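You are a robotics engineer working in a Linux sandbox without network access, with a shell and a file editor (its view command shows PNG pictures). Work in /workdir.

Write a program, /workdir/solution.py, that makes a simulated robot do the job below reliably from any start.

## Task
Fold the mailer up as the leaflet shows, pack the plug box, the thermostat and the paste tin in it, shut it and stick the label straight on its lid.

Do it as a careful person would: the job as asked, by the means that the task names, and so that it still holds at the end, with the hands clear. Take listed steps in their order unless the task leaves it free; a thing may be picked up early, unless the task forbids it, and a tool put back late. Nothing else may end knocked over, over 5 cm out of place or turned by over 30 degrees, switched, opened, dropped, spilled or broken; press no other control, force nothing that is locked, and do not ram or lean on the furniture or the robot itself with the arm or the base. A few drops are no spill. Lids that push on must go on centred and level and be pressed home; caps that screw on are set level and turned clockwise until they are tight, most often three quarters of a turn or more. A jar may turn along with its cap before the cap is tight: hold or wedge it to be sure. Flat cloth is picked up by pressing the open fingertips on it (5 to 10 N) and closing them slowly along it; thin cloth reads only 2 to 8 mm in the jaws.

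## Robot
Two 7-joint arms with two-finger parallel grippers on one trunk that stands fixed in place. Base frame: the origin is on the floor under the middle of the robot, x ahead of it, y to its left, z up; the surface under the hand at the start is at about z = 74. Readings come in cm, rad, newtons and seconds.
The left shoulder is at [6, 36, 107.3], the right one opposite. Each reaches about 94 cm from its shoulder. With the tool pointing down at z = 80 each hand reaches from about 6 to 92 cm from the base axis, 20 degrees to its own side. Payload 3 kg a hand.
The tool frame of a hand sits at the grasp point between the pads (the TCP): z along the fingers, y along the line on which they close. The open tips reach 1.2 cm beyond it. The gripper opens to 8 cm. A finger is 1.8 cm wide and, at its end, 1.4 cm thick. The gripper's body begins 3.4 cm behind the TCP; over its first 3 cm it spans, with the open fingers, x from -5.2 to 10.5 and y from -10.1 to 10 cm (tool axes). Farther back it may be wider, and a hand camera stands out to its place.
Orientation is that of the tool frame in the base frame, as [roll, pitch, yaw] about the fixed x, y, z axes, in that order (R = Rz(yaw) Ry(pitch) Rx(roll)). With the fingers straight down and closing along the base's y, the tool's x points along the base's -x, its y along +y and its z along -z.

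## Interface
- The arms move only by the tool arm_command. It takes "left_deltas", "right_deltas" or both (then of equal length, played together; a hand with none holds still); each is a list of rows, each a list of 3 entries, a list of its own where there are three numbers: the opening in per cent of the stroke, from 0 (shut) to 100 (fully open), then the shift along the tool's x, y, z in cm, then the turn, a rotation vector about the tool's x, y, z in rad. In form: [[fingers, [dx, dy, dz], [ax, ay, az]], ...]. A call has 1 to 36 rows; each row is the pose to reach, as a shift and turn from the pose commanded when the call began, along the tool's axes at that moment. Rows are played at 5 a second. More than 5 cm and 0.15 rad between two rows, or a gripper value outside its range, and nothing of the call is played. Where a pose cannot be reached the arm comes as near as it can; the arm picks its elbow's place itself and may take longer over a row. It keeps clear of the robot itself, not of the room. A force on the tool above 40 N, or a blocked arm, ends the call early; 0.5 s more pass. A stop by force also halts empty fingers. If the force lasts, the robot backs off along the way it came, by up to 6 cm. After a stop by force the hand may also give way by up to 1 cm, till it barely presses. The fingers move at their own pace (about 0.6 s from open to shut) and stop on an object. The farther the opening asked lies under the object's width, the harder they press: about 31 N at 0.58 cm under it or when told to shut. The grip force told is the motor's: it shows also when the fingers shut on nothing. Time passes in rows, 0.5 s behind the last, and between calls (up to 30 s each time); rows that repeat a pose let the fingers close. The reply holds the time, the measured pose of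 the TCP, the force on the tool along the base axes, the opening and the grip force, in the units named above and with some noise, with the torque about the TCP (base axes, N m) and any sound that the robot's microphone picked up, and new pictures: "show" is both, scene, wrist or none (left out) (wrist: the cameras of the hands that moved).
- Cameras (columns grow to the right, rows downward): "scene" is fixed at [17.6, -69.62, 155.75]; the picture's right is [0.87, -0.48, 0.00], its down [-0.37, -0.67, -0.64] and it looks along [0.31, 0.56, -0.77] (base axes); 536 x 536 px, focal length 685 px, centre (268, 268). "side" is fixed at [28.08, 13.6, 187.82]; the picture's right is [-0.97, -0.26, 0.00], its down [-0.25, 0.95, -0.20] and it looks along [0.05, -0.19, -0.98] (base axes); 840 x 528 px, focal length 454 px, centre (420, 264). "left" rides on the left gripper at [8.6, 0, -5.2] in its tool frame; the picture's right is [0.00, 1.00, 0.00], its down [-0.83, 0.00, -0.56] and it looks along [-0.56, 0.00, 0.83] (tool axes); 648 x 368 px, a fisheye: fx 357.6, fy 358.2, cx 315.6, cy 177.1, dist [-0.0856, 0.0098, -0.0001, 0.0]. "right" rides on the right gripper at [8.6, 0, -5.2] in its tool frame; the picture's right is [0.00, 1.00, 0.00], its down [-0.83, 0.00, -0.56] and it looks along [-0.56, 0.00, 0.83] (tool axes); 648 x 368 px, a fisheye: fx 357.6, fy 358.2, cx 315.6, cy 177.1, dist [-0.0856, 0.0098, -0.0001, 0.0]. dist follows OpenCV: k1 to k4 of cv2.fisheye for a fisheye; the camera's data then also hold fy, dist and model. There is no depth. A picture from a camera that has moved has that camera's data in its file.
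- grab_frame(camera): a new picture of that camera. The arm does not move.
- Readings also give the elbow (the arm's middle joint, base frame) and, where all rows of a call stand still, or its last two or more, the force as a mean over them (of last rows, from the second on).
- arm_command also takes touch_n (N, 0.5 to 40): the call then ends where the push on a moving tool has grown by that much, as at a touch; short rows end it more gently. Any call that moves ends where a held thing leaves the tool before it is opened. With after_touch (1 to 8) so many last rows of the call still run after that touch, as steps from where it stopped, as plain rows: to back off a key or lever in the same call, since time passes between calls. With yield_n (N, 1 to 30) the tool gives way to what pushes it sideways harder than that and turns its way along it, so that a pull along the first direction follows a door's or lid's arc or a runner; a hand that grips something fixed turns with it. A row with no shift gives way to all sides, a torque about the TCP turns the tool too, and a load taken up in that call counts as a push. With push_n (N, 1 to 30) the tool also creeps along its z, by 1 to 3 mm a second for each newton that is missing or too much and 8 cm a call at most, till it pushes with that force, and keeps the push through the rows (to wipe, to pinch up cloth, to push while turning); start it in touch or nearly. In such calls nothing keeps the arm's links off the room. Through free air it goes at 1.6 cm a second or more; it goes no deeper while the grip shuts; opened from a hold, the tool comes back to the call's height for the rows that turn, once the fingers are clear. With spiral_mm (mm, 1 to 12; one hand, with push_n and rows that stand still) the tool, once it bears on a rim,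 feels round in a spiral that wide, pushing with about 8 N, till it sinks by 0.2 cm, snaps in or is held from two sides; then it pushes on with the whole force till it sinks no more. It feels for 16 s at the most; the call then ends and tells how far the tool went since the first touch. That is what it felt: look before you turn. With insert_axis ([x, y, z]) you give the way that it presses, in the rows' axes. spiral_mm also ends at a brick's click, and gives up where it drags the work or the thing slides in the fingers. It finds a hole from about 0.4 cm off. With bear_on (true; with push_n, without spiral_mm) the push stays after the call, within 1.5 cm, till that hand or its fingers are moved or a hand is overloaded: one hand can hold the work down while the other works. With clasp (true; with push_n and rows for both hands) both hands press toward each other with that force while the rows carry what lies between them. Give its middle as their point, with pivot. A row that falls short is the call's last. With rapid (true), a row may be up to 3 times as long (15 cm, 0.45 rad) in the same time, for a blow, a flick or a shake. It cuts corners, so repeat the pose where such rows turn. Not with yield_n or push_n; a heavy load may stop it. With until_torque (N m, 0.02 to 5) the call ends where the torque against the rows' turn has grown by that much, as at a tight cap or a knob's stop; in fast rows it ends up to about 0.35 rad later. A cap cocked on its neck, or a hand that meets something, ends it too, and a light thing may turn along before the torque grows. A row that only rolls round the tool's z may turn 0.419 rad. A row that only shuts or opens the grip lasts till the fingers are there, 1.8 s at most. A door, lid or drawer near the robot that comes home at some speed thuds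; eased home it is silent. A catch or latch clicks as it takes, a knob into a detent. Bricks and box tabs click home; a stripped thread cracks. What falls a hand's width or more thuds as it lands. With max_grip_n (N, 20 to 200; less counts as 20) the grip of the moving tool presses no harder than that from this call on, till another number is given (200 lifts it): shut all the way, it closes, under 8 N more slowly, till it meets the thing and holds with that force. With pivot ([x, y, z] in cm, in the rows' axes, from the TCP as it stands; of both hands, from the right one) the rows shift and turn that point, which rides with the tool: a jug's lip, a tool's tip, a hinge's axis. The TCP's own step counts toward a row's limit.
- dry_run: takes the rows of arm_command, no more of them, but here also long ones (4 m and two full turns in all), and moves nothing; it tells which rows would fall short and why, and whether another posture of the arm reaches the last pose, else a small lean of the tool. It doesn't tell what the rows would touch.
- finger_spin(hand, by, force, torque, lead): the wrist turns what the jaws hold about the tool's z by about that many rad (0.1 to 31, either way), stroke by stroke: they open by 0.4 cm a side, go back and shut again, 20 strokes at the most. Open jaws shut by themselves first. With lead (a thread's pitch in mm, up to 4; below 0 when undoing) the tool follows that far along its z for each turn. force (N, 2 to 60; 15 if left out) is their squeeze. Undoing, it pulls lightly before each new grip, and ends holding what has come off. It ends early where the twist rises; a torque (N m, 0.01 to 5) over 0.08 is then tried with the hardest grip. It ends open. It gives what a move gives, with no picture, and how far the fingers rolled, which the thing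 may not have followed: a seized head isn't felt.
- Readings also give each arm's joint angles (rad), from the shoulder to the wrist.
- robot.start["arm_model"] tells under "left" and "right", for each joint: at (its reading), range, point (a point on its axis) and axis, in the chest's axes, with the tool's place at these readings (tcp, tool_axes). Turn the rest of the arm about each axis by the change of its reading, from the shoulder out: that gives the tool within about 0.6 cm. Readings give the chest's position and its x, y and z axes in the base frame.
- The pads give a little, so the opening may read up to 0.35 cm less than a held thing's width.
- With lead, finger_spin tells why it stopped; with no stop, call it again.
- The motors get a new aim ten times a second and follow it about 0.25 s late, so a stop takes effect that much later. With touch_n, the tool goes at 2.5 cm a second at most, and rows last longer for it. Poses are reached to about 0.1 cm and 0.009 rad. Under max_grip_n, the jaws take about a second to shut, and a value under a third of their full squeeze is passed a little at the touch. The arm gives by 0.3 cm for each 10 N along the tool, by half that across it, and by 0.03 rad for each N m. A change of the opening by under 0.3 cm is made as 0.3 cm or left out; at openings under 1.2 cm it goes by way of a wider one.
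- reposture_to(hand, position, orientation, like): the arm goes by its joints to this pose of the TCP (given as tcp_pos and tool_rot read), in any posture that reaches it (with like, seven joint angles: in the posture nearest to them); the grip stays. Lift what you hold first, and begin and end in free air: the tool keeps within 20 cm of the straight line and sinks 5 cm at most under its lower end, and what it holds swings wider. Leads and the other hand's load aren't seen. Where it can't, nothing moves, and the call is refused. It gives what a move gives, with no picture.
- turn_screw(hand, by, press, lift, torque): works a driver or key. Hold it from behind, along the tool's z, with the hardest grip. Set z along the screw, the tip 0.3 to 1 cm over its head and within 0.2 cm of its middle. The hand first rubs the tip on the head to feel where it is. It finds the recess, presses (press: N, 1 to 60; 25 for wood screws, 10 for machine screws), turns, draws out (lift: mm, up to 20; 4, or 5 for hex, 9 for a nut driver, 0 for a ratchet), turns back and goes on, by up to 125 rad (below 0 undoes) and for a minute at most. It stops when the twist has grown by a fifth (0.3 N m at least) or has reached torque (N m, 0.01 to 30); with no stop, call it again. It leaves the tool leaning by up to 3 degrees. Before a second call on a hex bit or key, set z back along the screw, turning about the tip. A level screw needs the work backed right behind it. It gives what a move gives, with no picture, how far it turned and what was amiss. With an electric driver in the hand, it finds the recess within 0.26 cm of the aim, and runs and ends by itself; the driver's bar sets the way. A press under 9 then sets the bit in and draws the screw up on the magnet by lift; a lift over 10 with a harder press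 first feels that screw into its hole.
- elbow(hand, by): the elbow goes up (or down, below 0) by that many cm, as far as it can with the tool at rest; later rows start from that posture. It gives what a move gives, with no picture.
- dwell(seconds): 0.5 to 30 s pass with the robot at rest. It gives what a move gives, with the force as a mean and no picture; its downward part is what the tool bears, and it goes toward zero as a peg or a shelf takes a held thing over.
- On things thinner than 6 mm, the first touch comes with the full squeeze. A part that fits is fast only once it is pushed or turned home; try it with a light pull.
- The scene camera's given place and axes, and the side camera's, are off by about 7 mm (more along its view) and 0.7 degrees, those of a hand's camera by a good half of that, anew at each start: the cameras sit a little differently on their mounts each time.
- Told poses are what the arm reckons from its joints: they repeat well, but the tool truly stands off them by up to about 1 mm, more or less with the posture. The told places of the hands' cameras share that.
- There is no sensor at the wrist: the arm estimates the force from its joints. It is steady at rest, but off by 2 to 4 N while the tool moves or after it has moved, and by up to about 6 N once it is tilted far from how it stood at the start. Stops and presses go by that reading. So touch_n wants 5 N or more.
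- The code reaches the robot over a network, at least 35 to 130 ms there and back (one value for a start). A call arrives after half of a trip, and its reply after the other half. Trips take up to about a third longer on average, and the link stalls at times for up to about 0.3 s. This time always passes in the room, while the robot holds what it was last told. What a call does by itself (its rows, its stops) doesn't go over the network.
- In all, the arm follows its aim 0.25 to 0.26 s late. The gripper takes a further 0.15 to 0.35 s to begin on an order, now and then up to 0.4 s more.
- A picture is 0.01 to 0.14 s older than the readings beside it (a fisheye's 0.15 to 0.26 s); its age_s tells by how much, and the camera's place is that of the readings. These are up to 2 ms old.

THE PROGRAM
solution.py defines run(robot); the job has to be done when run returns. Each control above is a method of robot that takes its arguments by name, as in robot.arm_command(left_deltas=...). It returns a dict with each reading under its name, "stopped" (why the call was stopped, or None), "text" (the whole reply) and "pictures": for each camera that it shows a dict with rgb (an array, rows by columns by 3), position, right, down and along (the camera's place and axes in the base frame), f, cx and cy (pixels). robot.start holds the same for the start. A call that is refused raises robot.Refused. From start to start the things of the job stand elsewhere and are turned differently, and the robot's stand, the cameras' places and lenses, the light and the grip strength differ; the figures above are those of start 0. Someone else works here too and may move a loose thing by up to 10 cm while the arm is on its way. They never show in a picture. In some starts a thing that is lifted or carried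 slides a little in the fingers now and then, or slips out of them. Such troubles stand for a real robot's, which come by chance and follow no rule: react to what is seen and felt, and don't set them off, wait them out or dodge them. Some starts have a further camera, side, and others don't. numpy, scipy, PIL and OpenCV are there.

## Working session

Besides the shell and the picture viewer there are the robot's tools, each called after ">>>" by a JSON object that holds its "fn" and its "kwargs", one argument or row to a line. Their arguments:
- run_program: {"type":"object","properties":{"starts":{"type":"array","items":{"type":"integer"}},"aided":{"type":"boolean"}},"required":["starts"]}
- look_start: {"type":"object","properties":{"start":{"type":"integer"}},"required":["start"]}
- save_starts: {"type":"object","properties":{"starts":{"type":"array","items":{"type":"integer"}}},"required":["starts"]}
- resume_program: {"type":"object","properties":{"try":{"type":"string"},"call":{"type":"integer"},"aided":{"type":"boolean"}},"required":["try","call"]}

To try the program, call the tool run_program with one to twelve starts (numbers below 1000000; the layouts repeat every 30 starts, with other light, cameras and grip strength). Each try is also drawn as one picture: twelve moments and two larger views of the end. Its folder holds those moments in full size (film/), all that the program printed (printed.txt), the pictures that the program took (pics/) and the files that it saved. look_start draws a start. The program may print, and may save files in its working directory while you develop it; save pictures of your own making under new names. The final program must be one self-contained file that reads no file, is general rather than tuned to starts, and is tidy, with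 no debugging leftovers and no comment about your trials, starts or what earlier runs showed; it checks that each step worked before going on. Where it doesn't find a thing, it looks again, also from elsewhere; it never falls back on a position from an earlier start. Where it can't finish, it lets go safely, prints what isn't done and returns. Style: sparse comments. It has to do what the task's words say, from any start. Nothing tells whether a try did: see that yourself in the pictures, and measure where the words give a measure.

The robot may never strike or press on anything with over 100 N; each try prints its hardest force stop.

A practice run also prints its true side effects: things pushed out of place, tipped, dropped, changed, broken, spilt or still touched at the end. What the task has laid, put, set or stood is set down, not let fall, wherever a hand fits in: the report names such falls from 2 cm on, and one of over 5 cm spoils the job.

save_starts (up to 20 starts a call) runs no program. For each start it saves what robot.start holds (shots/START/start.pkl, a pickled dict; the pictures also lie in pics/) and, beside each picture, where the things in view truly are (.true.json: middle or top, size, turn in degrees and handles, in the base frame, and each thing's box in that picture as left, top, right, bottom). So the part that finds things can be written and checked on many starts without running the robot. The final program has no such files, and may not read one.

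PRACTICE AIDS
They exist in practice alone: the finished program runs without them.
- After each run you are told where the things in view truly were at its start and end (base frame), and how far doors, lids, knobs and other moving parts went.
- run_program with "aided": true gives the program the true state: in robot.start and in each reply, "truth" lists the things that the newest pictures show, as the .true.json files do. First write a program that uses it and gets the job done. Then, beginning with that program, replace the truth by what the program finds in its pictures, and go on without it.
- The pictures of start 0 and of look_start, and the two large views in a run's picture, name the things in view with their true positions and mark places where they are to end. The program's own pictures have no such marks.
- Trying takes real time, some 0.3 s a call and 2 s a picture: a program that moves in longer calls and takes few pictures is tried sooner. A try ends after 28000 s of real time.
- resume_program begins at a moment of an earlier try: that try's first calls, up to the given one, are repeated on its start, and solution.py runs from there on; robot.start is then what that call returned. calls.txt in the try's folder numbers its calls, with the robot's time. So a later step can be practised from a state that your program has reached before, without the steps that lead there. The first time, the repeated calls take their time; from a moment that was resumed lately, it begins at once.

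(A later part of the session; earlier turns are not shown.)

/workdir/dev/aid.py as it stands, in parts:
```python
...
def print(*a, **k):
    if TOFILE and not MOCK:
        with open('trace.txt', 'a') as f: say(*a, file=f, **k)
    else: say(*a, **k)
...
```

>>> {"fn": "run_program", "kwargs": {
  "starts": [84,67,68,69,70,71,72,73]
}}

```text
start 84: the program ran to its end; ended at 1255 s after 555 calls; force stops 0; side effects: none; picture: runs/121_start84/film.png
truly, at the start (base frame, cm): mailer middle [42.5, -7.3, 74.1], turned -74.0 degrees; plug box middle [43.9, 28.3, 74.9], turned -170.0 degrees; mailer inside top [42.9, -7.2, 74.3], turned -74.0 degrees; thermostat middle [56.3, 23.9, 76.2], turned -19.0 degrees; paste tin middle [64.9, 30.9, 75.2], turned -150.0 degrees; label middle [64.3, -30.3, 81.5], turned -113.0 degrees; mailer right back ear middle [54.7, -15.9, 74.1], turned to 0.0 degrees (shut 90.0, open 0.0); mailer right lid wing middle [63.5, -12.2, 74.1], turned to 0.0 degrees (shut 90.0, open 0.0); mailer back wall middle [51.6, -4.6, 74.1], turned to -0.0 degrees (shut 90.0, open 0.0); mailer lid middle [60.4, -2.0, 74.1], turned to -0.0 degrees (shut 90.0, open 0.0); mailer right outer wall middle [46.1, -19.4, 74.1], turned to 0.0 degrees (shut 90.0, open 0.0); mailer right wall top middle [47.1, -22.8, 74.1], turned to 0.0 degrees (shut 90.0, open 0.0); mailer right inner wall middle [48.1, -26.2, 74.1], turned to 0.0 degrees (shut 90.0, open 0.0); label feeder middle [66.7, -31.3, 77.7], turned -113.0 degrees; mailer tuck flap middle [69.0, 0.4, 74.1], turned to -0.0 degrees (shut 90.0, open 0.0); mailer left lid wing middle [57.5, 8.2, 74.1], turned to 0.0 degrees (shut 90.0, open 0.0)
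truly, at the end (base frame, cm): mailer middle [45.2, 6.2, 74.1], turned -93.0 degrees; plug box middle [45.8, 9.4, 75.2], turned 178.0 degrees; mailer inside top [45.6, 6.2, 74.3], turned -93.0 degrees; thermostat middle [42.3, 4.8, 76.5], turned -20.0 degrees; paste tin middle [47.2, 3.1, 75.5], turned -153.0 degrees; label middle [45.5, 4.1, 80.6], turned -92.0 degrees; mailer left wall top middle [45.6, 15.2, 80.7], turned to 90.0 degrees (shut 90.0, open 0.0); mailer left outer wall middle [45.6, 15.6, 77.4], turned to 89.6 degrees (shut 90.0, open 0.0); label feeder middle [66.6, -31.3, 77.7], turned -113.0 degrees; mailer left front ear middle [42.1, 15.4, 77.3], turned to 89.5 degrees (shut 90.0, open 0.0); mailer left lid wing middle [45.6, 14.4, 78.0], turned to 89.1 degrees (shut 90.0, open 0.0); mailer left inner wall middle [45.5, 14.8, 77.5], turned to 89.4 degrees (shut 90.0, open 0.0); mailer left back ear middle [48.9, 15.1, 77.2], turned to 89.6 degrees (shut 90.0, open 0.0)
truly, parts that move: mailer right back ear turns from 90 (shut) to 0 (open) degrees: 0 at the start, 0 to 139.5 on the way, 89.6 at the end; mailer right lid wing turns from 90 (shut) to 0 (open) degrees: 0 at the start, -0.3 to 149.9 on the way, 89.1 at the end; mailer back wall turns from 90 (shut) to 0 (open) degrees: -0 at the start, -0 to 91.1 on the way, 90.7 at the end; mailer lid turns from 90 (shut) to 0 (open) degrees: -0 at the start, -28.6 to 91.5 on the way, 91.5 at the end; mailer right outer wall turns from 90 (shut) to 0 (open) degrees: 0 at the start, -0.3 to 90.4 on the way, 89.6 at the end; mailer right wall top turns from 90 (shut) to 0 (open) degrees: 0 at the start, 0 to 97.5 on the way, 90.9 at the end; mailer right inner wall turns from 90 (shut) to 0 (open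) degrees: 0 at the start, 0 to 104 on the way, 88.4 at the end; mailer tuck flap turns from 90 (shut) to 0 (open) degrees: -0 at the start, -0.2 to 123 on the way, 88.1 at the end
The mailer is folded, packed, shut and labelled.

start 67: the program ran to its end; ended at 1296 s after 551 calls; force stops 3, the hardest at 40 N; side effects: none; picture: runs/121_start67/film.png
truly, at the start (base frame, cm): mailer middle [51.9, -0.3, 74.1], turned -131.0 degrees; plug box middle [53.1, 24.4, 74.9], turned -5.0 degrees; mailer inside top [52.2, -0.6, 74.3], turned -131.0 degrees; thermostat middle [41.6, 19.3, 76.2], turned -84.0 degrees; paste tin middle [75.7, 26.8, 75.2], turned -151.0 degrees; label middle [47.0, -32.3, 81.5], turned -105.0 degrees; mailer left front ear middle [52.7, 14.6, 74.1], turned to -0.0 degrees (shut 90.0, open 0.0); mailer left inner wall middle [64.9, 14.5, 74.1], turned to 0.0 degrees (shut 90.0, open 0.0); mailer left wall top middle [62.6, 11.9, 74.1], turned to 0.0 degrees (shut 90.0, open 0.0); mailer right lid wing middle [59.1, -20.6, 74.1], turned to 0.0 degrees (shut 90.0, open 0.0); mailer back wall middle [59.0, -6.5, 74.1], turned to -0.0 degrees (shut 90.0, open 0.0); mailer right back ear middle [51.2, -15.3, 74.1], turned to 0.0 degrees (shut 90.0, open 0.0); mailer lid middle [66.0, -12.6, 74.1], turned to -0.0 degrees (shut 90.0, open 0.0); mailer left outer wall middle [60.2, 9.2, 74.1], turned to 0.0 degrees (shut 90.0, open 0.0); mailer front wall middle [44.9, 5.8, 74.1], turned to 0.0 degrees (shut 90.0, open 0.0); label feeder middle [49.5, -33.0, 77.7], turned -105.0 degrees
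truly, at the end (base frame, cm): mailer middle [50.8, 13.1, 74.1], turned -94.0 degrees; plug box middle [51.4, 16.2, 75.2], turned -4.0 degrees; mailer inside top [51.2, 13.1, 74.3], turned -94.0 degrees; thermostat middle [48.0, 11.7, 76.5], turned -87.0 degrees; paste tin middle [52.7, 10.0, 75.5], turned -156.0 degrees; label middle [50.8, 11.1, 80.7], turned -95.0 degrees; label feeder middle [49.4, -32.9, 77.7], turned -105.0 degrees; mailer left wall top middle [51.4, 22.1, 80.7], turned to 89.1 degrees (shut 90.0, open 0.0); mailer left front ear middle [48.0, 22.4, 77.3], turned to 89.5 degrees (shut 90.0, open 0.0); mailer left outer wall middle [51.5, 22.5, 77.4], turned to 89.6 degrees (shut 90.0, open 0.0); mailer left lid wing middle [51.5, 21.4, 78.0], turned to 89.1 degrees (shut 90.0, open 0.0); mailer left inner wall middle [51.4, 21.8, 77.5], turned to 90.3 degrees (shut 90.0, open 0.0); mailer left back ear middle [54.8, 21.9, 77.2], turned to 89.5 degrees (shut 90.0, open 0.0); mailer lid middle [50.9, 13.1, 80.4], turned to 91.5 degrees (shut 90.0, open 0.0); mailer front wall middle [44.6, 13.6, 77.4], turned to 89.5 degrees (shut 90.0, open 0.0); mailer tuck flap middle [44.9, 13.6, 77.3], turned to 88.1 degrees (shut 90.0, open 0.0)
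truly, parts that move: mailer left front ear turns from 90 (shut) to 0 (open) degrees: -0 at the start, -1.6 to 142.2 on the way, 89.5 at the end; mailer left inner wall turns from 90 (shut) to 0 (open) degrees: 0 at the start, 0 to 111 on the way, 90.3 at the end; mailer left wall top turns from 90 (shut) to 0 (open) degrees: 0 at the start, 0 to 97.8 on the way, 89.1 at the end; mailer right lid wing turns from 90 (shut) to 0 (open) degrees: 0 at the start, -0.9 to 149.2 on the way, 89.1 at the end; mailer back wall turns from 90 (shut) to 0 (open) degrees: -0 at the start, -0.1 to 91.1 on the way, 90.6 at the end; mailer right back ear turns from 90 (shut) to 0 (open) degrees: 0 at the start, 0 to 139.9 on the way, 89.5 at the end; mailer lid turns from 90 (shut) to 0 (open) degrees: -0 at the start, -31.2 to 91.5 on the way, 91.5 at the end; mailer left outer wall turns from 90 (shut) to 0 (open) degrees: 0 at the start, 0 to 90.4 on the way, 89.6 at the end
The mailer is folded, packed, shut and labelled.

start 68: the program ran to its end; ended at 1237 s after 543 calls; force stops 2, the hardest at 40 N; side effects: none; picture: runs/121_start68/film.png
truly, at the start (base frame, cm): mailer middle [52.4, -4.0, 74.1], turned -73.0 degrees; plug box middle [42.9, 34.1, 74.9], turned -153.0 degrees; mailer inside top [52.8, -3.9, 74.3], turned -73.0 degrees; thermostat middle [39.9, 24.9, 76.2], turned -169.0 degrees; paste tin middle [61.6, 30.3, 75.2], turned -59.0 degrees; label middle [64.3, -35.7, 81.5], turned -112.0 degrees; mailer right front ear middle [47.0, -17.9, 74.1], turned to -0.0 degrees (shut 90.0, open 0.0); mailer right outer wall middle [56.1, -16.0, 74.1], turned to 0.0 degrees (shut 90.0, open 0.0); mailer right wall top middle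 [57.2, -19.5, 74.1], turned to 0.0 degrees (shut 90.0, open 0.0); mailer front wall middle [43.5, -6.8, 74.1], turned to 0.0 degrees (shut 90.0, open 0.0); mailer right inner wall middle [58.2, -22.8, 74.1], turned to 0.0 degrees (shut 90.0, open 0.0); mailer right back ear middle [64.7, -12.5, 74.1], turned to 0.0 degrees (shut 90.0, open 0.0); mailer back wall middle [61.4, -1.2, 74.1], turned to -0.0 degrees (shut 90.0, open 0.0); mailer left front ear middle [40.1, 4.5, 74.1], turned to -0.0 degrees (shut 90.0, open 0.0); mailer left outer wall middle [48.7, 8.0, 74.1], turned to 0.0 degrees (shut 90.0, open 0.0); mailer right lid wing middle [73.4, -8.6, 74.1], turned to 0.0 degrees (shut 90.0, open 0.0)
truly, at the end (base frame, cm): mailer middle [51.3, 6.5, 74.1], turned -91.0 degrees; plug box middle [51.8, 9.7, 75.2], turned 179.0 degrees; mailer inside top [51.7, 6.5, 74.3], turned -91.0 degrees; thermostat middle [48.5, 4.9, 76.5], turned -169.0 degrees; paste tin middle [53.2, 3.5, 75.5], turned -62.0 degrees; label middle [51.8, 4.6, 80.6], turned -91.0 degrees; mailer left wall top middle [51.4, 15.5, 80.7], turned to 89.8 degrees (shut 90.0, open 0.0); label feeder middle [66.7, -36.7, 77.7], turned -112.0 degrees; mailer left front ear middle [48.0, 15.5, 77.3], turned to 89.5 degrees (shut 90.0, open 0.0); mailer left outer wall middle [51.4, 15.8, 77.4], turned to 89.6 degrees (shut 90.0, open 0.0); mailer left lid wing middle [51.5, 14.7, 78.0], turned to 89.1 degrees (shut 90.0, open 0.0); mailer left inner wall middle [51.4, 15.1, 77.5], turned to 89.6 degrees (shut 90.0, open 0.0); mailer left back ear middle [54.8, 15.4, 77.2], turned to 89.5 degrees (shut 90.0, open 0.0)
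truly, parts that move: mailer right front ear turns from 90 (shut) to 0 (open) degrees: -0 at the start, -2.6 to 143.5 on the way, 89.5 at the end; mailer right outer wall turns from 90 (shut) to 0 (open) degrees: 0 at the start, 0 to 90.4 on the way, 89.6 at the end; mailer right wall top turns from 90 (shut) to 0 (open) degrees: 0 at the start, 0 to 95.5 on the way, 90.6 at the end; mailer front wall turns from 90 (shut) to 0 (open) degrees: 0 at the start, 0 to 135.8 on the way, 89.5 at the end; mailer right inner wall turns from 90 (shut) to 0 (open) degrees: 0 at the start, 0 to 108.2 on the way, 88.8 at the end; mailer right back ear turns from 90 (shut) to 0 (open) degrees: 0 at the start, 0 to 139.2 on the way, 89.5 at the end; mailer back wall turns from 90 (shut) to 0 (open) degrees: -0 at the start, -0.1 to 91 on the way, 90.5 at the end; mailer left front ear turns from 90 (shut) to 0 (open) degrees: -0 at the start, -2.6 to 143.3 on the way, 89.5 at the end
The mailer is folded, packed, shut and labelled.

start 69: the program ran to its end; ended at 1258 s after 542 calls; force stops 1, the hardest at 40 N; side effects: none; picture: runs/121_start69/film.png
truly, at the start (base frame, cm): mailer middle [58.9, 11.3, 74.1], turned -60.0 degrees; plug box middle [51.0, 44.1, 74.9], turned -50.0 degrees; mailer inside top [59.2, 11.5, 74.3], turned -60.0 degrees; thermostat middle [74.9, 40.2, 76.2], turned 169.0 degrees; paste tin middle [61.2, 36.8, 75.2], turned -172.0 degrees; label middle [68.0, -23.1, 81.5], turned -74.0 degrees; mailer left inner wall middle [48.9, 28.3, 74.1], turned to 0.0 degrees (shut 90.0, open 0.0); mailer front wall middle [50.8, 6.6, 74.1], turned to 0.0 degrees (shut 90.0, open 0.0); mailer right front ear middle [56.8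, -3.5, 74.1], turned to -0.0 degrees (shut 90.0, open 0.0); mailer left wall top middle [50.7, 25.3, 74.1], turned to 0.0 degrees (shut 90.0, open 0.0); mailer left back ear middle [60.9, 26.2, 74.1], turned to 0.0 degrees (shut 90.0, open 0.0); mailer left outer wall middle [52.5, 22.2, 74.1], turned to 0.0 degrees (shut 90.0, open 0.0); mailer left lid wing middle [69.6, 30.0, 74.1], turned to 0.0 degrees (shut 90.0, open 0.0); mailer left front ear middle [44.9, 16.8, 74.1], turned to -0.0 degrees (shut 90.0, open 0.0); mailer right outer wall middle [65.3, 0.5, 74.1], turned to 0.0 degrees (shut 90.0, open 0.0); mailer right wall top middle [67.1, -2.6, 74.1], turned to 0.0 degrees (shut 90.0, open 0.0)
truly, at the end (base frame, cm): mailer middle [52.8, 12.7, 74.1], turned -90.0 degrees; plug box middle [53.2, 15.9, 75.2], turned 1.0 degrees; mailer inside top [53.2, 12.7, 74.3], turned -90.0 degrees; thermostat middle [50.0, 11.2, 76.5], turned 169.0 degrees; paste tin middle [55.0, 9.8, 75.5], turned -164.0 degrees; label middle [52.9, 10.8, 80.6], turned -90.0 degrees; mailer left wall top middle [52.8, 21.7, 80.7], turned to 90.3 degrees (shut 90.0, open 0.0); mailer left front ear middle [49.4, 21.7, 77.3], turned to 89.5 degrees (shut 90.0, open 0.0); mailer left outer wall middle [52.8, 22.0, 77.4], turned to 89.6 degrees (shut 90.0, open 0.0); mailer left lid wing middle [52.9, 20.9, 78.0], turned to 89.1 degrees (shut 90.0, open 0.0); mailer left inner wall middle [52.8, 21.3, 77.4], turned to 89.1 degrees (shut 90.0, open 0.0); mailer left back ear middle [56.1, 21.7, 77.2], turned to 89.6 degrees (shut 90.0, open 0.0); mailer lid middle [52.9, 12.7, 80.4], turned to 91.5 degrees (shut 90.0, open 0.0); mailer front wall middle [46.6, 12.7, 77.4], turned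 to 89.6 degrees (shut 90.0, open 0.0); mailer tuck flap middle [46.9, 12.7, 77.3], turned to 88.1 degrees (shut 90.0, open 0.0)
truly, parts that move: mailer left inner wall turns from 90 (shut) to 0 (open) degrees: 0 at the start, 0 to 106.7 on the way, 89.1 at the end; mailer front wall turns from 90 (shut) to 0 (open) degrees: 0 at the start, 0 to 134.6 on the way, 89.6 at the end; mailer right front ear turns from 90 (shut) to 0 (open) degrees: -0 at the start, -0.9 to 144.2 on the way, 89.5 at the end; mailer left wall top turns from 90 (shut) to 0 (open) degrees: 0 at the start, 0 to 98.2 on the way, 90.3 at the end; mailer left back ear turns from 90 (shut) to 0 (open) degrees: 0 at the start, 0 to 137.1 on the way, 89.6 at the end; mailer left outer wall turns from 90 (shut) to 0 (open) degrees: 0 at the start, 0 to 90.4 on the way, 89.6 at the end; mailer left lid wing turns from 90 (shut) to 0 (open) degrees: 0 at the start, 0 to 148.8 on the way, 89.1 at the end; mailer left front ear turns from 90 (shut) to 0 (open) degrees: -0 at the start, -0.9 to 143.8 on the way, 89.5 at the end
The mailer is folded, packed, shut and labelled.

start 70: the program ran to its end; ended at 1160 s after 497 calls; force stops 1, the hardest at 40 N; side effects: none; picture: runs/121_start70/film.png
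truly, at the start (base frame, cm): mailer middle [54.4, 13.6, 74.1], turned -79.0 degrees; plug box middle [46.7, 46.3, 74.9], turned 147.0 degrees; mailer inside top [54.8, 13.7, 74.3], turned -79.0 degrees; thermostat middle [71.0, 54.0, 76.2], turned 139.0 degrees; paste tin middle [79.1, 30.5, 75.2], turned 91.0 degrees; label middle [68.0, -19.1, 81.5], turned -87.0 degrees; mailer left inner wall middle [50.8, 33.0, 74.1], turned to 0.0 degrees (shut 90.0, open 0.0); mailer right outer wall middle [56.7, 1.2, 74.1], turned to 0.0 degrees (shut 90.0, open 0.0); mailer left wall top middle [51.5, 29.5, 74.1], turned to 0.0 degrees (shut 90.0, open 0.0); mailer right wall top middle [57.4, -2.3, 74.1], turned to 0.0 degrees (shut 90.0, open 0.0); mailer right front ear middle [47.5, 0.3, 74.1], turned to -0.0 degrees (shut 90.0, open 0.0); mailer right inner wall middle [58.0, -5.8, 74.1], turned to 0.0 degrees (shut 90.0, open 0.0); mailer right back ear middle [65.7, 3.7, 74.1], turned to 0.0 degrees (shut 90.0, open 0.0); mailer left outer wall middle [52.1, 26.0, 74.1], turned to 0.0 degrees (shut 90.0, open 0.0); mailer front wall middle [45.2, 11.9, 74.1], turned to 0.0 degrees (shut 90.0, open 0.0); mailer back wall middle [63.7, 15.3, 74.1], turned to -0.0 degrees (shut 90.0, open 0.0)
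truly, at the end (base frame, cm): mailer middle [51.2, 16.4, 74.1], turned -89.0 degrees; plug box middle [51.4, 19.6, 75.2], turned -179.0 degrees; mailer inside top [51.6, 16.4, 74.3], turned -89.0 degrees; thermostat middle [48.3, 14.8, 76.5], turned 141.0 degrees; paste tin middle [53.1, 13.5, 75.5], turned 91.0 degrees; label middle [51.9, 14.6, 80.6], turned -89.0 degrees; mailer left wall top middle [51.0, 25.4, 80.7], turned to 90.1 degrees (shut 90.0, open 0.0); mailer left front ear middle [47.6, 25.3, 77.3], turned to 89.5 degrees (shut 90.0, open 0.0); mailer left outer wall middle [51.0, 25.7, 77.4], turned to 89.6 degrees (shut 90.0, open 0.0); mailer left lid wing middle [51.1, 24.6, 78.0], turned to 89.1 degrees (shut 90.0, open 0.0); mailer left inner wall middle [51.0, 25.0, 77.4], turned to 89.3 degrees (shut 90.0, open 0.0); mailer left back ear middle [54.4, 25.5, 77.2], turned to 89.5 degrees (shut 90.0, open 0.0); mailer lid middle [51.3, 16.4, 80.4], turned to 91.5 degrees (shut 90.0, open 0.0); mailer front wall middle [45.0, 16.3, 77.4], turned to 89.5 degrees (shut 90.0, open 0.0); mailer tuck flap middle [45.3, 16.3, 77.3], turned to 88.1 degrees (shut 90.0, open 0.0); mailer back wall middle [57.3, 16.5, 77.4], turned to 90.4 degrees (shut 90.0, open 0.0)
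truly, parts that move: mailer left inner wall turns from 90 (shut) to 0 (open) degrees: 0 at the start, 0 to 101.4 on the way, 89.3 at the end; mailer right outer wall turns from 90 (shut) to 0 (open) degrees: 0 at the start, 0 to 90.4 on the way, 89.6 at the end; mailer left wall top turns from 90 (shut) to 0 (open) degrees: 0 at the start, 0 to 98.1 on the way, 90.1 at the end; mailer right wall top turns from 90 (shut) to 0 (open) degrees: 0 at the start, 0 to 98 on the way, 90.8 at the end; mailer right front ear turns from 90 (shut) to 0 (open) degrees: -0 at the start, -6.2 to 142.8 on the way, 89.5 at the end; mailer right inner wall turns from 90 (shut) to 0 (open) degrees: 0 at the start, 0 to 100.7 on the way, 88.5 at the end; mailer right back ear turns from 90 (shut) to 0 (open) degrees: 0 at the start, 0 to 141.1 on the way, 89.5 at the end; mailer left outer wall turns from 90 (shut) to 0 (open) degrees: 0 at the start, 0 to 90.4 on the way, 89.6 at the end
The mailer is folded, packed, shut and labelled.

start 71: the program ran to its end; ended at 1358 s after 587 calls; force stops 1, the hardest at 40 N; side effects: none; picture: runs/121_start71/film.png
truly, at the start (base frame, cm): mailer middle [69.6, 12.1, 74.1], turned 127.0 degrees; plug box middle [53.7, 35.0, 74.9], turned 54.0 degrees; mailer inside top [69.3, 11.8, 74.3], turned 127.0 degrees; thermostat middle [46.1, 22.6, 76.2], turned -25.0 degrees; paste tin middle [67.9, 43.3, 75.2], turned 96.0 degrees; label middle [70.1, -28.5, 81.5], turned -91.0 degrees; mailer tuck flap middle [47.6, -4.4, 74.1], turned to -0.0 degrees (shut 90.0, open 0.0); mailer lid middle [54.7, 0.9, 74.1], turned to -0.0 degrees (shut 90.0, open 0.0); mailer left lid wing middle [61.0, -7.7, 74.1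], turned to 0.0 degrees (shut 90.0, open 0.0); mailer right lid wing middle [48.3, 9.3, 74.1], turned to 0.0 degrees (shut 90.0, open 0.0); mailer back wall middle [62.1, 6.4, 74.1], turned to -0.0 degrees (shut 90.0, open 0.0); mailer left back ear middle [69.2, -2.9, 74.1], turned to 0.0 degrees (shut 90.0, open 0.0); mailer right inner wall middle [57.8, 27.8, 74.1], turned to 0.0 degrees (shut 90.0, open 0.0); mailer right back ear middle [55.2, 15.9, 74.1], turned to 0.0 degrees (shut 90.0, open 0.0); mailer right wall top middle [59.9, 25.0, 74.1], turned to 0.0 degrees (shut 90.0, open 0.0); mailer right outer wall middle [62.1, 22.1, 74.1], turned to 0.0 degrees (shut 90.0, open 0.0)
truly, at the end (base frame, cm): mailer middle [52.5, 7.2, 74.1], turned -89.0 degrees; plug box middle [52.8, 10.5, 75.2], turned 2.0 degrees; mailer inside top [52.9, 7.2, 74.3], turned -89.0 degrees; thermostat middle [49.7, 5.7, 76.5], turned -24.0 degrees; paste tin middle [54.6, 4.4, 75.5], turned 96.0 degrees; label middle [52.9, 5.3, 80.6], turned -89.0 degrees; mailer left wall top middle [52.4, 16.2, 80.6], turned to 90.7 degrees (shut 90.0, open 0.0); mailer left front ear middle [49.0, 16.2, 77.3], turned to 89.5 degrees (shut 90.0, open 0.0); mailer left outer wall middle [52.4, 16.5, 77.4], turned to 89.6 degrees (shut 90.0, open 0.0); mailer left lid wing middle [52.5, 15.4, 78.0], turned to 89.1 degrees (shut 90.0, open 0.0); mailer left inner wall middle [52.4, 15.8, 77.4], turned to 88.6 degrees (shut 90.0, open 0.0); mailer left back ear middle [55.7, 16.2, 77.2], turned to 89.5 degrees (shut 90.0, open 0.0)
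truly, parts that move: mailer tuck flap turns from 90 (shut) to 0 (open) degrees: -0 at the start, -0.3 to 120.7 on the way, 88.1 at the end; mailer lid turns from 90 (shut) to 0 (open) degrees: -0 at the start, -30.2 to 91.5 on the way, 91.5 at the end; mailer left lid wing turns from 90 (shut) to 0 (open) degrees: 0 at the start, 0 to 148.4 on the way, 89.1 at the end; mailer right lid wing turns from 90 (shut) to 0 (open) degrees: 0 at the start, -0.2 to 149.8 on the way, 89.1 at the end; mailer back wall turns from 90 (shut) to 0 (open) degrees: -0 at the start, -0 to 91.2 on the way, 90.6 at the end; mailer left back ear turns from 90 (shut) to 0 (open) degrees: 0 at the start, 0 to 138.7 on the way, 89.5 at the end; mailer right inner wall turns from 90 (shut) to 0 (open) degrees: 0 at the start, 0 to 100.7 on the way, 88.5 at the end; mailer right back ear turns from 90 (shut) to 0 (open) degrees: 0 at the start, 0 to 141.2 on the way, 89.6 at the end
The mailer is folded, packed, shut and labelled.

start 72: the program ran to its end; ended at 1251 s after 534 calls; force stops 0; side effects: none; picture: runs/121_start72/film.png
truly, at the start (base frame, cm): mailer middle [57.7, 12.8, 74.1], turned -144.0 degrees; plug box middle [51.2, 32.0, 74.9], turned -166.0 degrees; mailer inside top [58.0, 12.5, 74.3], turned -144.0 degrees; thermostat middle [61.8, 40.0, 76.2], turned -161.0 degrees; paste tin middle [47.9, 49.8, 75.2], turned -31.0 degrees; label middle [59.8, -26.8, 81.5], turned -106.0 degrees; mailer right back ear middle [53.6, -1.6, 74.1], turned to 0.0 degrees (shut 90.0, open 0.0); mailer right inner wall middle [41.7, 1.3, 74.1], turned to 0.0 degrees (shut 90.0, open 0.0); mailer right wall top middle [44.6, 3.3, 74.1], turned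 to 0.0 degrees (shut 90.0, open 0.0); mailer right outer wall middle [47.5, 5.4, 74.1], turned to 0.0 degrees (shut 90.0, open 0.0); mailer right lid wing middle [60.1, -8.6, 74.1], turned to 0.0 degrees (shut 90.0, open 0.0); mailer back wall middle [63.2, 5.2, 74.1], turned to -0.0 degrees (shut 90.0, open 0.0); mailer right front ear middle [42.8, 13.5, 74.1], turned to -0.0 degrees (shut 90.0, open 0.0); mailer lid middle [68.6, -2.3, 74.1], turned to -0.0 degrees (shut 90.0, open 0.0); label feeder middle [62.3, -27.5, 77.7], turned -106.0 degrees; mailer tuck flap middle [73.8, -9.5, 74.1], turned to -0.0 degrees (shut 90.0, open 0.0)
truly, at the end (base frame, cm): mailer middle [53.1, 17.5, 74.1], turned -90.0 degrees; plug box middle [53.5, 20.7, 75.2], turned -180.0 degrees; mailer inside top [53.5, 17.5, 74.3], turned -90.0 degrees; thermostat middle [50.3, 16.0, 76.5], turned -161.0 degrees; paste tin middle [55.1, 14.5, 75.5], turned -32.0 degrees; label middle [53.4, 15.6, 80.6], turned -90.0 degrees; mailer left wall top middle [53.1, 26.5, 80.6], turned to 90.8 degrees (shut 90.0, open 0.0); mailer left front ear middle [49.7, 26.5, 77.3], turned to 89.5 degrees (shut 90.0, open 0.0); mailer left lid wing middle [53.2, 25.7, 78.0], turned to 89.1 degrees (shut 90.0, open 0.0); mailer left outer wall middle [53.1, 26.9, 77.4], turned to 89.6 degrees (shut 90.0, open 0.0); mailer left inner wall middle [53.1, 26.1, 77.4], turned to 88.6 degrees (shut 90.0, open 0.0); mailer left back ear middle [56.4, 26.5, 77.2], turned to 89.5 degrees (shut 90.0, open 0.0); mailer lid middle [53.2, 17.5, 80.4], turned to 91.5 degrees (shut 90.0, open 0.0); label feeder middle [62.3, -27.5, 77.7], turned -106.0 degrees; mailer front wall middle [46.9, 17.5, 77.4], turned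 to 89.5 degrees (shut 90.0, open 0.0); mailer tuck flap middle [47.2, 17.5, 77.3], turned to 88.1 degrees (shut 90.0, open 0.0)
truly, parts that move: mailer right back ear turns from 90 (shut) to 0 (open) degrees: 0 at the start, 0 to 139.4 on the way, 89.5 at the end; mailer right inner wall turns from 90 (shut) to 0 (open) degrees: 0 at the start, 0 to 101.7 on the way, 88.5 at the end; mailer right wall top turns from 90 (shut) to 0 (open) degrees: 0 at the start, 0 to 98 on the way, 90.9 at the end; mailer right outer wall turns from 90 (shut) to 0 (open) degrees: 0 at the start, 0 to 90.4 on the way, 89.6 at the end; mailer right lid wing turns from 90 (shut) to 0 (open) degrees: 0 at the start, 0 to 149 on the way, 89.1 at the end; mailer back wall turns from 90 (shut) to 0 (open) degrees: -0 at the start, -0 to 91.2 on the way, 90.5 at the end; mailer right front ear turns from 90 (shut) to 0 (open) degrees: -0 at the start, -5.9 to 144.3 on the way, 89.5 at the end; mailer lid turns from 90 (shut) to 0 (open) degrees: -0 at the start, -29.7 to 91.5 on the way, 91.5 at the end
The mailer is folded, packed, shut and labelled.

start 73: the program ran to its end; ended at 1249 s after 522 calls; force stops 0; side effects: none; picture: runs/121_start73/film.png
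truly, at the start (base frame, cm): mailer middle [59.2, 5.0, 74.1], turned -65.0 degrees; plug box middle [71.8, 37.7, 74.9], turned 78.0 degrees; mailer inside top [59.5, 5.2, 74.3], turned -65.0 degrees; thermostat middle [63.3, 28.4, 76.2], turned -1.0 degrees; paste tin middle [52.0, 37.8, 75.2], turned 170.0 degrees; label middle [70.8, -22.8, 81.5], turned -56.0 degrees; label feeder middle [73.0, -21.4, 77.7], turned -56.0 degrees; mailer right inner wall middle [67.5, -12.9, 74.1], turned to 0.0 degrees (shut 90.0, open 0.0); mailer right wall top middle [66.0, -9.7, 74.1], turned to 0.0 degrees (shut 90.0, open 0.0); mailer left inner wall middle [50.8, 22.8, 74.1], turned to 0.0 degrees (shut 90.0, open 0.0); mailer right outer wall middle [64.5, -6.4, 74.1], turned to 0.0 degrees (shut 90.0, open 0.0); mailer right front ear middle [55.8, -9.6, 74.1], turned to -0.0 degrees (shut 90.0, open 0.0); mailer left wall top middle [52.3, 19.6, 74.1], turned to 0.0 degrees (shut 90.0, open 0.0); mailer right back ear middle [72.5, -1.7, 74.1], turned to 0.0 degrees (shut 90.0, open 0.0); mailer left back ear middle [62.6, 19.6, 74.1], turned to 0.0 degrees (shut 90.0, open 0.0); mailer left outer wall middle [53.8, 16.4, 74.1], turned to 0.0 degrees (shut 90.0, open 0.0)
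truly, at the end (base frame, cm): mailer middle [52.7, 11.5, 74.1], turned -89.0 degrees; plug box middle [53.2, 14.6, 75.2], turned 2.0 degrees; mailer inside top [53.1, 11.5, 74.3], turned -89.0 degrees; thermostat middle [49.7, 9.8, 76.5], turned 0.0 degrees; paste tin middle [54.6, 8.6, 75.5], turned 172.0 degrees; label middle [53.4, 9.6, 80.6], turned -89.0 degrees; mailer left wall top middle [52.6, 20.5, 80.7], turned to 90.2 degrees (shut 90.0, open 0.0); mailer left front ear middle [49.1, 20.4, 77.3], turned to 89.5 degrees (shut 90.0, open 0.0); mailer left outer wall middle [52.5, 20.8, 77.4], turned to 89.6 degrees (shut 90.0, open 0.0); mailer left lid wing middle [52.7, 19.7, 78.0], turned to 89.1 degrees (shut 90.0, open 0.0); mailer left inner wall middle [52.6, 20.1, 77.4], turned to 89.2 degrees (shut 90.0, open 0.0); mailer left back ear middle [55.9, 20.5, 77.2], turned to 89.5 degrees (shut 90.0, open 0.0); mailer lid middle [52.8, 11.5, 80.4], turned to 91.5 degrees (shut 90.0, open 0.0); mailer front wall middle [46.5, 11.4, 77.4], turned to 89.5 degrees (shut 90.0, open 0.0); mailer tuck flap middle [46.8, 11.4, 77.3], turned to 88.1 degrees (shut 90.0, open 0.0)
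truly, parts that move: mailer right inner wall turns from 90 (shut) to 0 (open) degrees: 0 at the start, 0 to 106.8 on the way, 89.1 at the end; mailer right wall top turns from 90 (shut) to 0 (open) degrees: 0 at the start, 0 to 98.1 on the way, 90.3 at the end; mailer left inner wall turns from 90 (shut) to 0 (open) degrees: 0 at the start, 0 to 100.1 on the way, 89.2 at the end; mailer right outer wall turns from 90 (shut) to 0 (open) degrees: 0 at the start, 0 to 90.4 on the way, 89.6 at the end; mailer right front ear turns from 90 (shut) to 0 (open) degrees: -0 at the start, -3.9 to 142.3 on the way, 89.5 at the end; mailer left wall top turns from 90 (shut) to 0 (open) degrees: 0 at the start, 0 to 97.6 on the way, 90.2 at the end; mailer right back ear turns from 90 (shut) to 0 (open) degrees: 0 at the start, 0 to 140.2 on the way, 89.5 at the end; mailer left back ear turns from 90 (shut) to 0 (open) degrees: 0 at the start, 0 to 138.6 on the way, 89.5 at the end
The mailer is folded, packed, shut and labelled.
```

View /workdir/runs/121_start71/film.png

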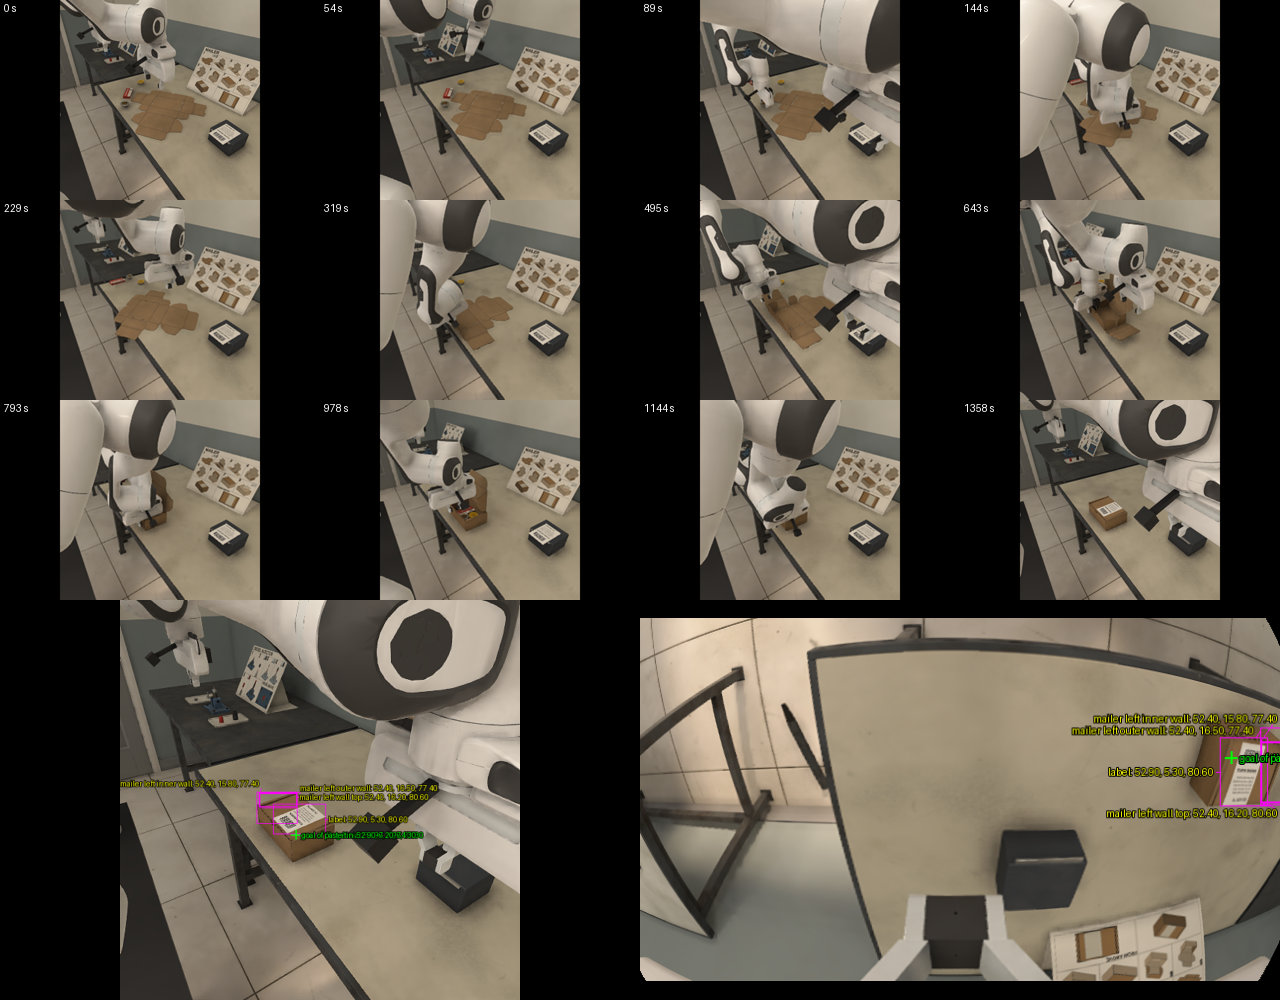

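```bash
cd /workdir; cp solution.py bak/solution_121.py; ls runs/121_start71 runs/121_start71/film; ls pics | head -60; head -5 runs/121_start71/calls.txt | cut -c1-200
```

```text
runs/121_start71:
calls.txt
film
film.png
pics
printed.txt
solution.py

runs/121_start71/film:
00_0s.png
01_54s.png
02_89s.png
03_144s.png
04_229s.png
05_319s.png
06_495s.png
07_643s.png
08_793s.png
09_978s.png
10_1144s.png
11_1358s.png
a.png
b.png
feeder.png
items.png
layouts.png
leaf.png
ov.png
s.png
sheet0.png
sheet1.png
sheet2.png
1 2.6 s arm_command
2 3.8 s dwell
3 3.9 s grab_frame
4 6.7 s arm_command
5 7.8 s dwell
```

View /workdir/pics/leaf.png

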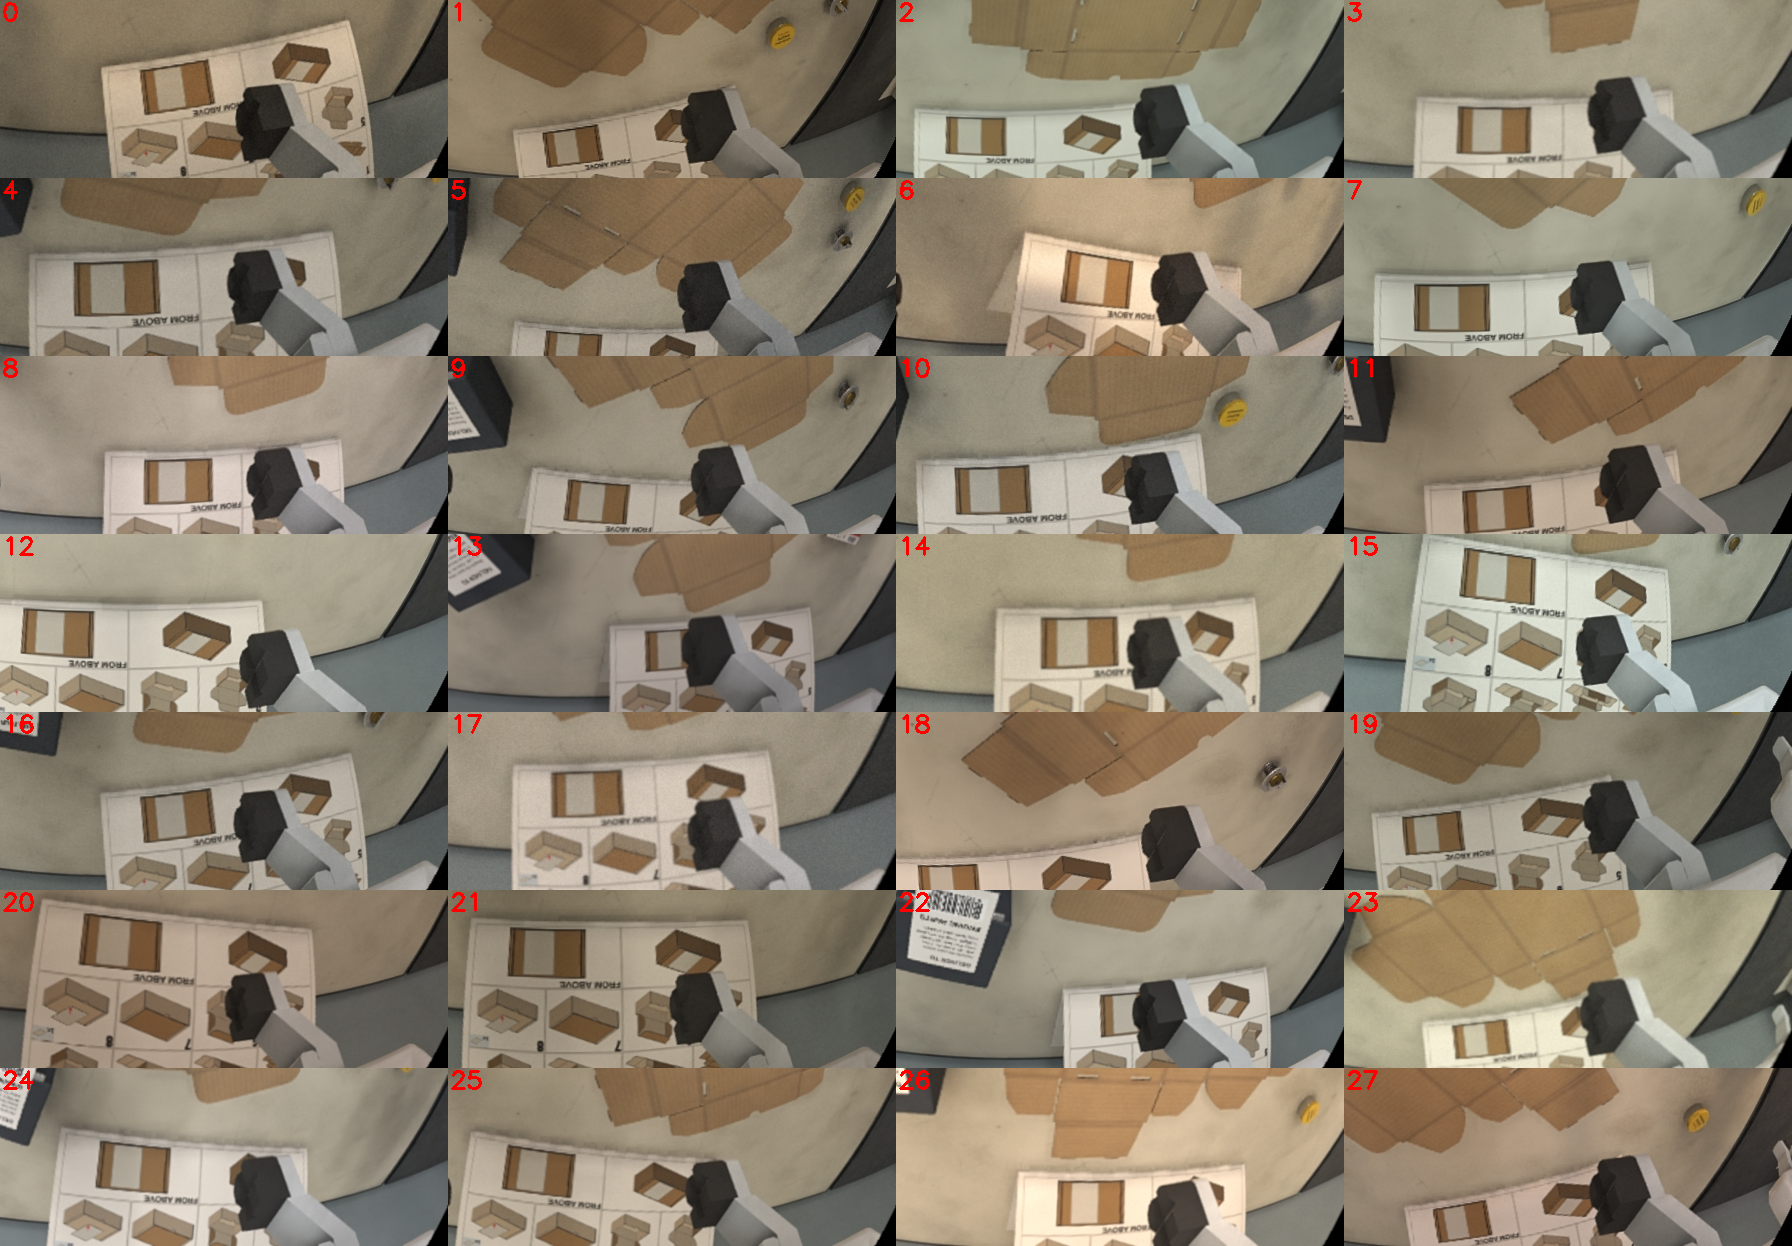

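```bash
cd /workdir && python - <<'E'
import glob,cv2,numpy as np
rows=[]
for d in sorted(glob.glob('runs/121_*')):
    f=sorted(glob.glob(d+'/pics/*right.png'))
    rows.append(cv2.imread(f[-2])[40:330,120:520])
im=np.vstack([np.hstack(rows[:4]),np.hstack(rows[4:])]); cv2.imwrite('pics/a.png',im); print(len(f), f[-3:])
E
```

```text
18 ['runs/121_start84/pics/555_right.png', 'runs/121_start84/pics/590_right.png', 'runs/121_start84/pics/614_right.png']
```

View /workdir/pics/a.png

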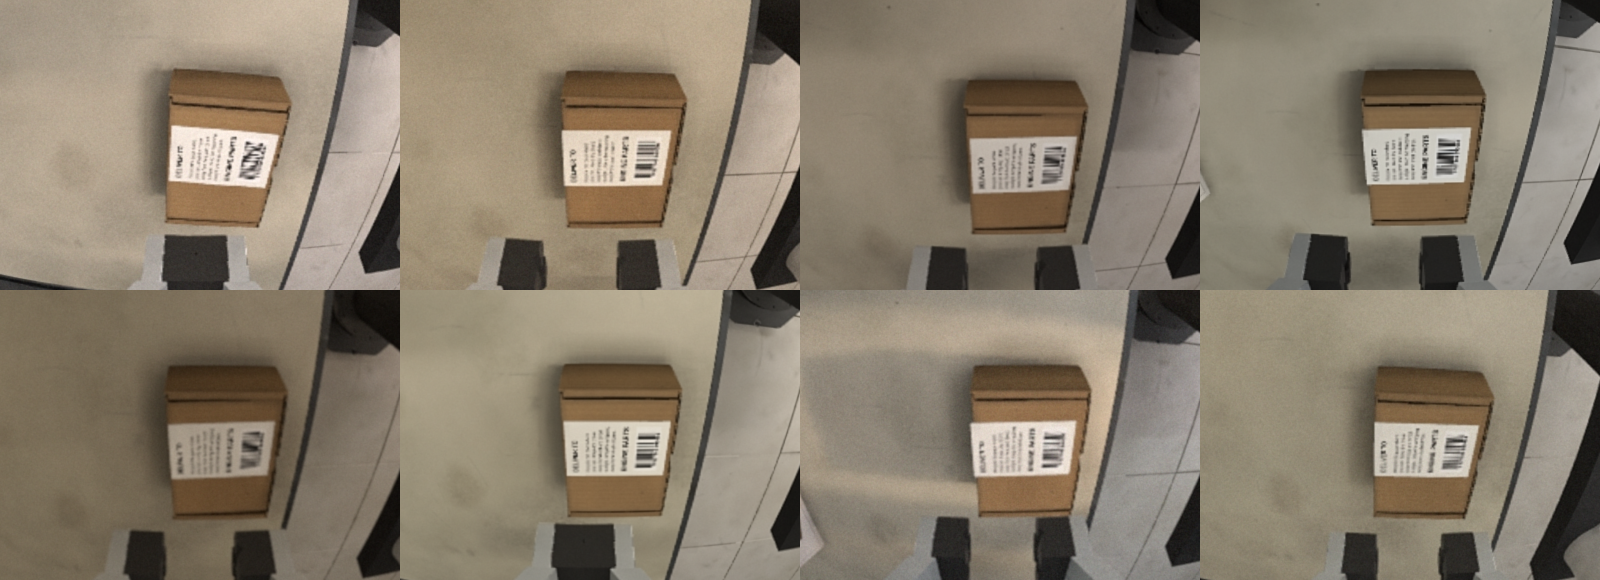

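```bash
cd /workdir && cat dev/laberr.py | head -20; grep -h -E '^pressed \[' runs/11[1-8]*/trace.txt | cut -c1-100; grep -h "stuck" runs/11[1-8]*/trace.txt | cut -c1-60 | tr '\n' ' '
```

```text
import pickle, glob, json, sys, re, numpy as np
S={}; exec(open('/workdir/solution.py').read(),S); globals().update(S)
for d in sorted(sum((glob.glob('/workdir/runs/%s_*'%r) for r in sys.argv[1:]),[])):
    n=int(d.split('start')[1]); L=pickle.load(open(d+'/log.pkl','rb'))[-1]; T={}
    for f in glob.glob(f'/workdir/shots/{n%30}/pics/*.true.json'):
        for t in json.load(open(f))['things']: T.setdefault(t['name'],t)
    t=T['label']; D=inv(shift(t['centre'])@turn(EZ,t['yaw']))@L['label']; tr=open(d+'/trace.txt').read()
    print(n, D[:3,3].round(2), '%.1f'%yaw_of(D), re.findall(r'hard (\[.*?\])',tr), re.findall(r'free (\[.*?\])',tr), re.findall('grips (\w+)',tr))
pressed [ 0.07 -0.14 -0.2 ] yaw -0.2 tilt 2 [-0.4  0. ] 0.0 0.0
pressed [-0.31 -0.21 -0.2 ] yaw 1.3 tilt 2 [-0.4  0. ] 0.0 0.0
pressed [ 0.12  0.39 -0.2 ] yaw -0.1 tilt 2 [-0.4  0.1] 0.0 0.0
pressed [-0.2  -0.22 -0.2 ] yaw -0.0 tilt 2 [-0.4  0. ] 0.0 0.0
pressed [-0.08  0.29 -0.2 ] yaw 0.2 tilt 2 [-0.4  0.1] 0.0 0.0
pressed [ 0.21 -0.29 -0.2 ] yaw -0.3 tilt 2 [-0.4  0. ] 0.0 0.0
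pressed [ 0.12 -0.52 -0.1 ] yaw -0.1 tilt 2 [-0.3  0. ] 0.0 0.0
pressed [-0.05 -0.19 -0.2 ] yaw 0.1 tilt 2 [-0.4  0. ] 0.0 0.0
pressed [-0.38  0.25 -0.2 ] yaw -0.0 tilt 2 [-0.4  0.1] 0.0 0.0
pressed [-0.19  0.   -0.2 ] yaw -0.6 tilt 2 [-0.4  0. ] 0.0 0.0
pressed [ 0.   -0.02 -0.2 ] yaw -0.0 tilt 2 [-0.4  0. ] 0.0 2.03
pressed [-0.01 -0.01 -0.2 ] yaw 0.9 tilt 2 [-0.4  0. ] 0.0 2.02
pressed [ 0.15 -0.01 -0.2 ] yaw -0.7 tilt 2 [-0.4  0.1] 0.04 2.04
pressed [ 0.    0.02 -0.2 ] yaw 0.4 tilt 2 [-0.4  0. ] 0.0 0.0
pressed [-0.1  0.1 -0.2] yaw -0.3 tilt 2 [-0.4  0. ] 0.0 0.0
>> stuck 0.84 [ 2.07 -0.01] 1.8 >> stuck 0.86 [2.   0.08] 2.3 >> stuck 0.75 [2.07 0.32] 0.4 >> stuck 0.88 [ 2. -0.] 2.0 >> stuck 0.74 [1.82 0.27] 1.2 >> stuck 0.79 [ 2.31 -0.23] 1.7 >> stuck 0.75 [ 2.17 -0.33] -0.1 >> stuck 0.82 [ 2.07 -0.11] 2.1 >> stuck 0.72 [1.58 0.29] 1.0 >> stuck 0.78 [1.76 0.2 ] 0.9 >> stuck 0.81 [2.01 0.18] -0.0 >> stuck 0.72 [ 2. -0.] 1.9 >> stuck 0.83 [2.14 0.23] -0.7 >> stuck 0.78 [2.06 0.27] 0.4 >> stuck 0.87 [1.93 0.24] 0.2 
```

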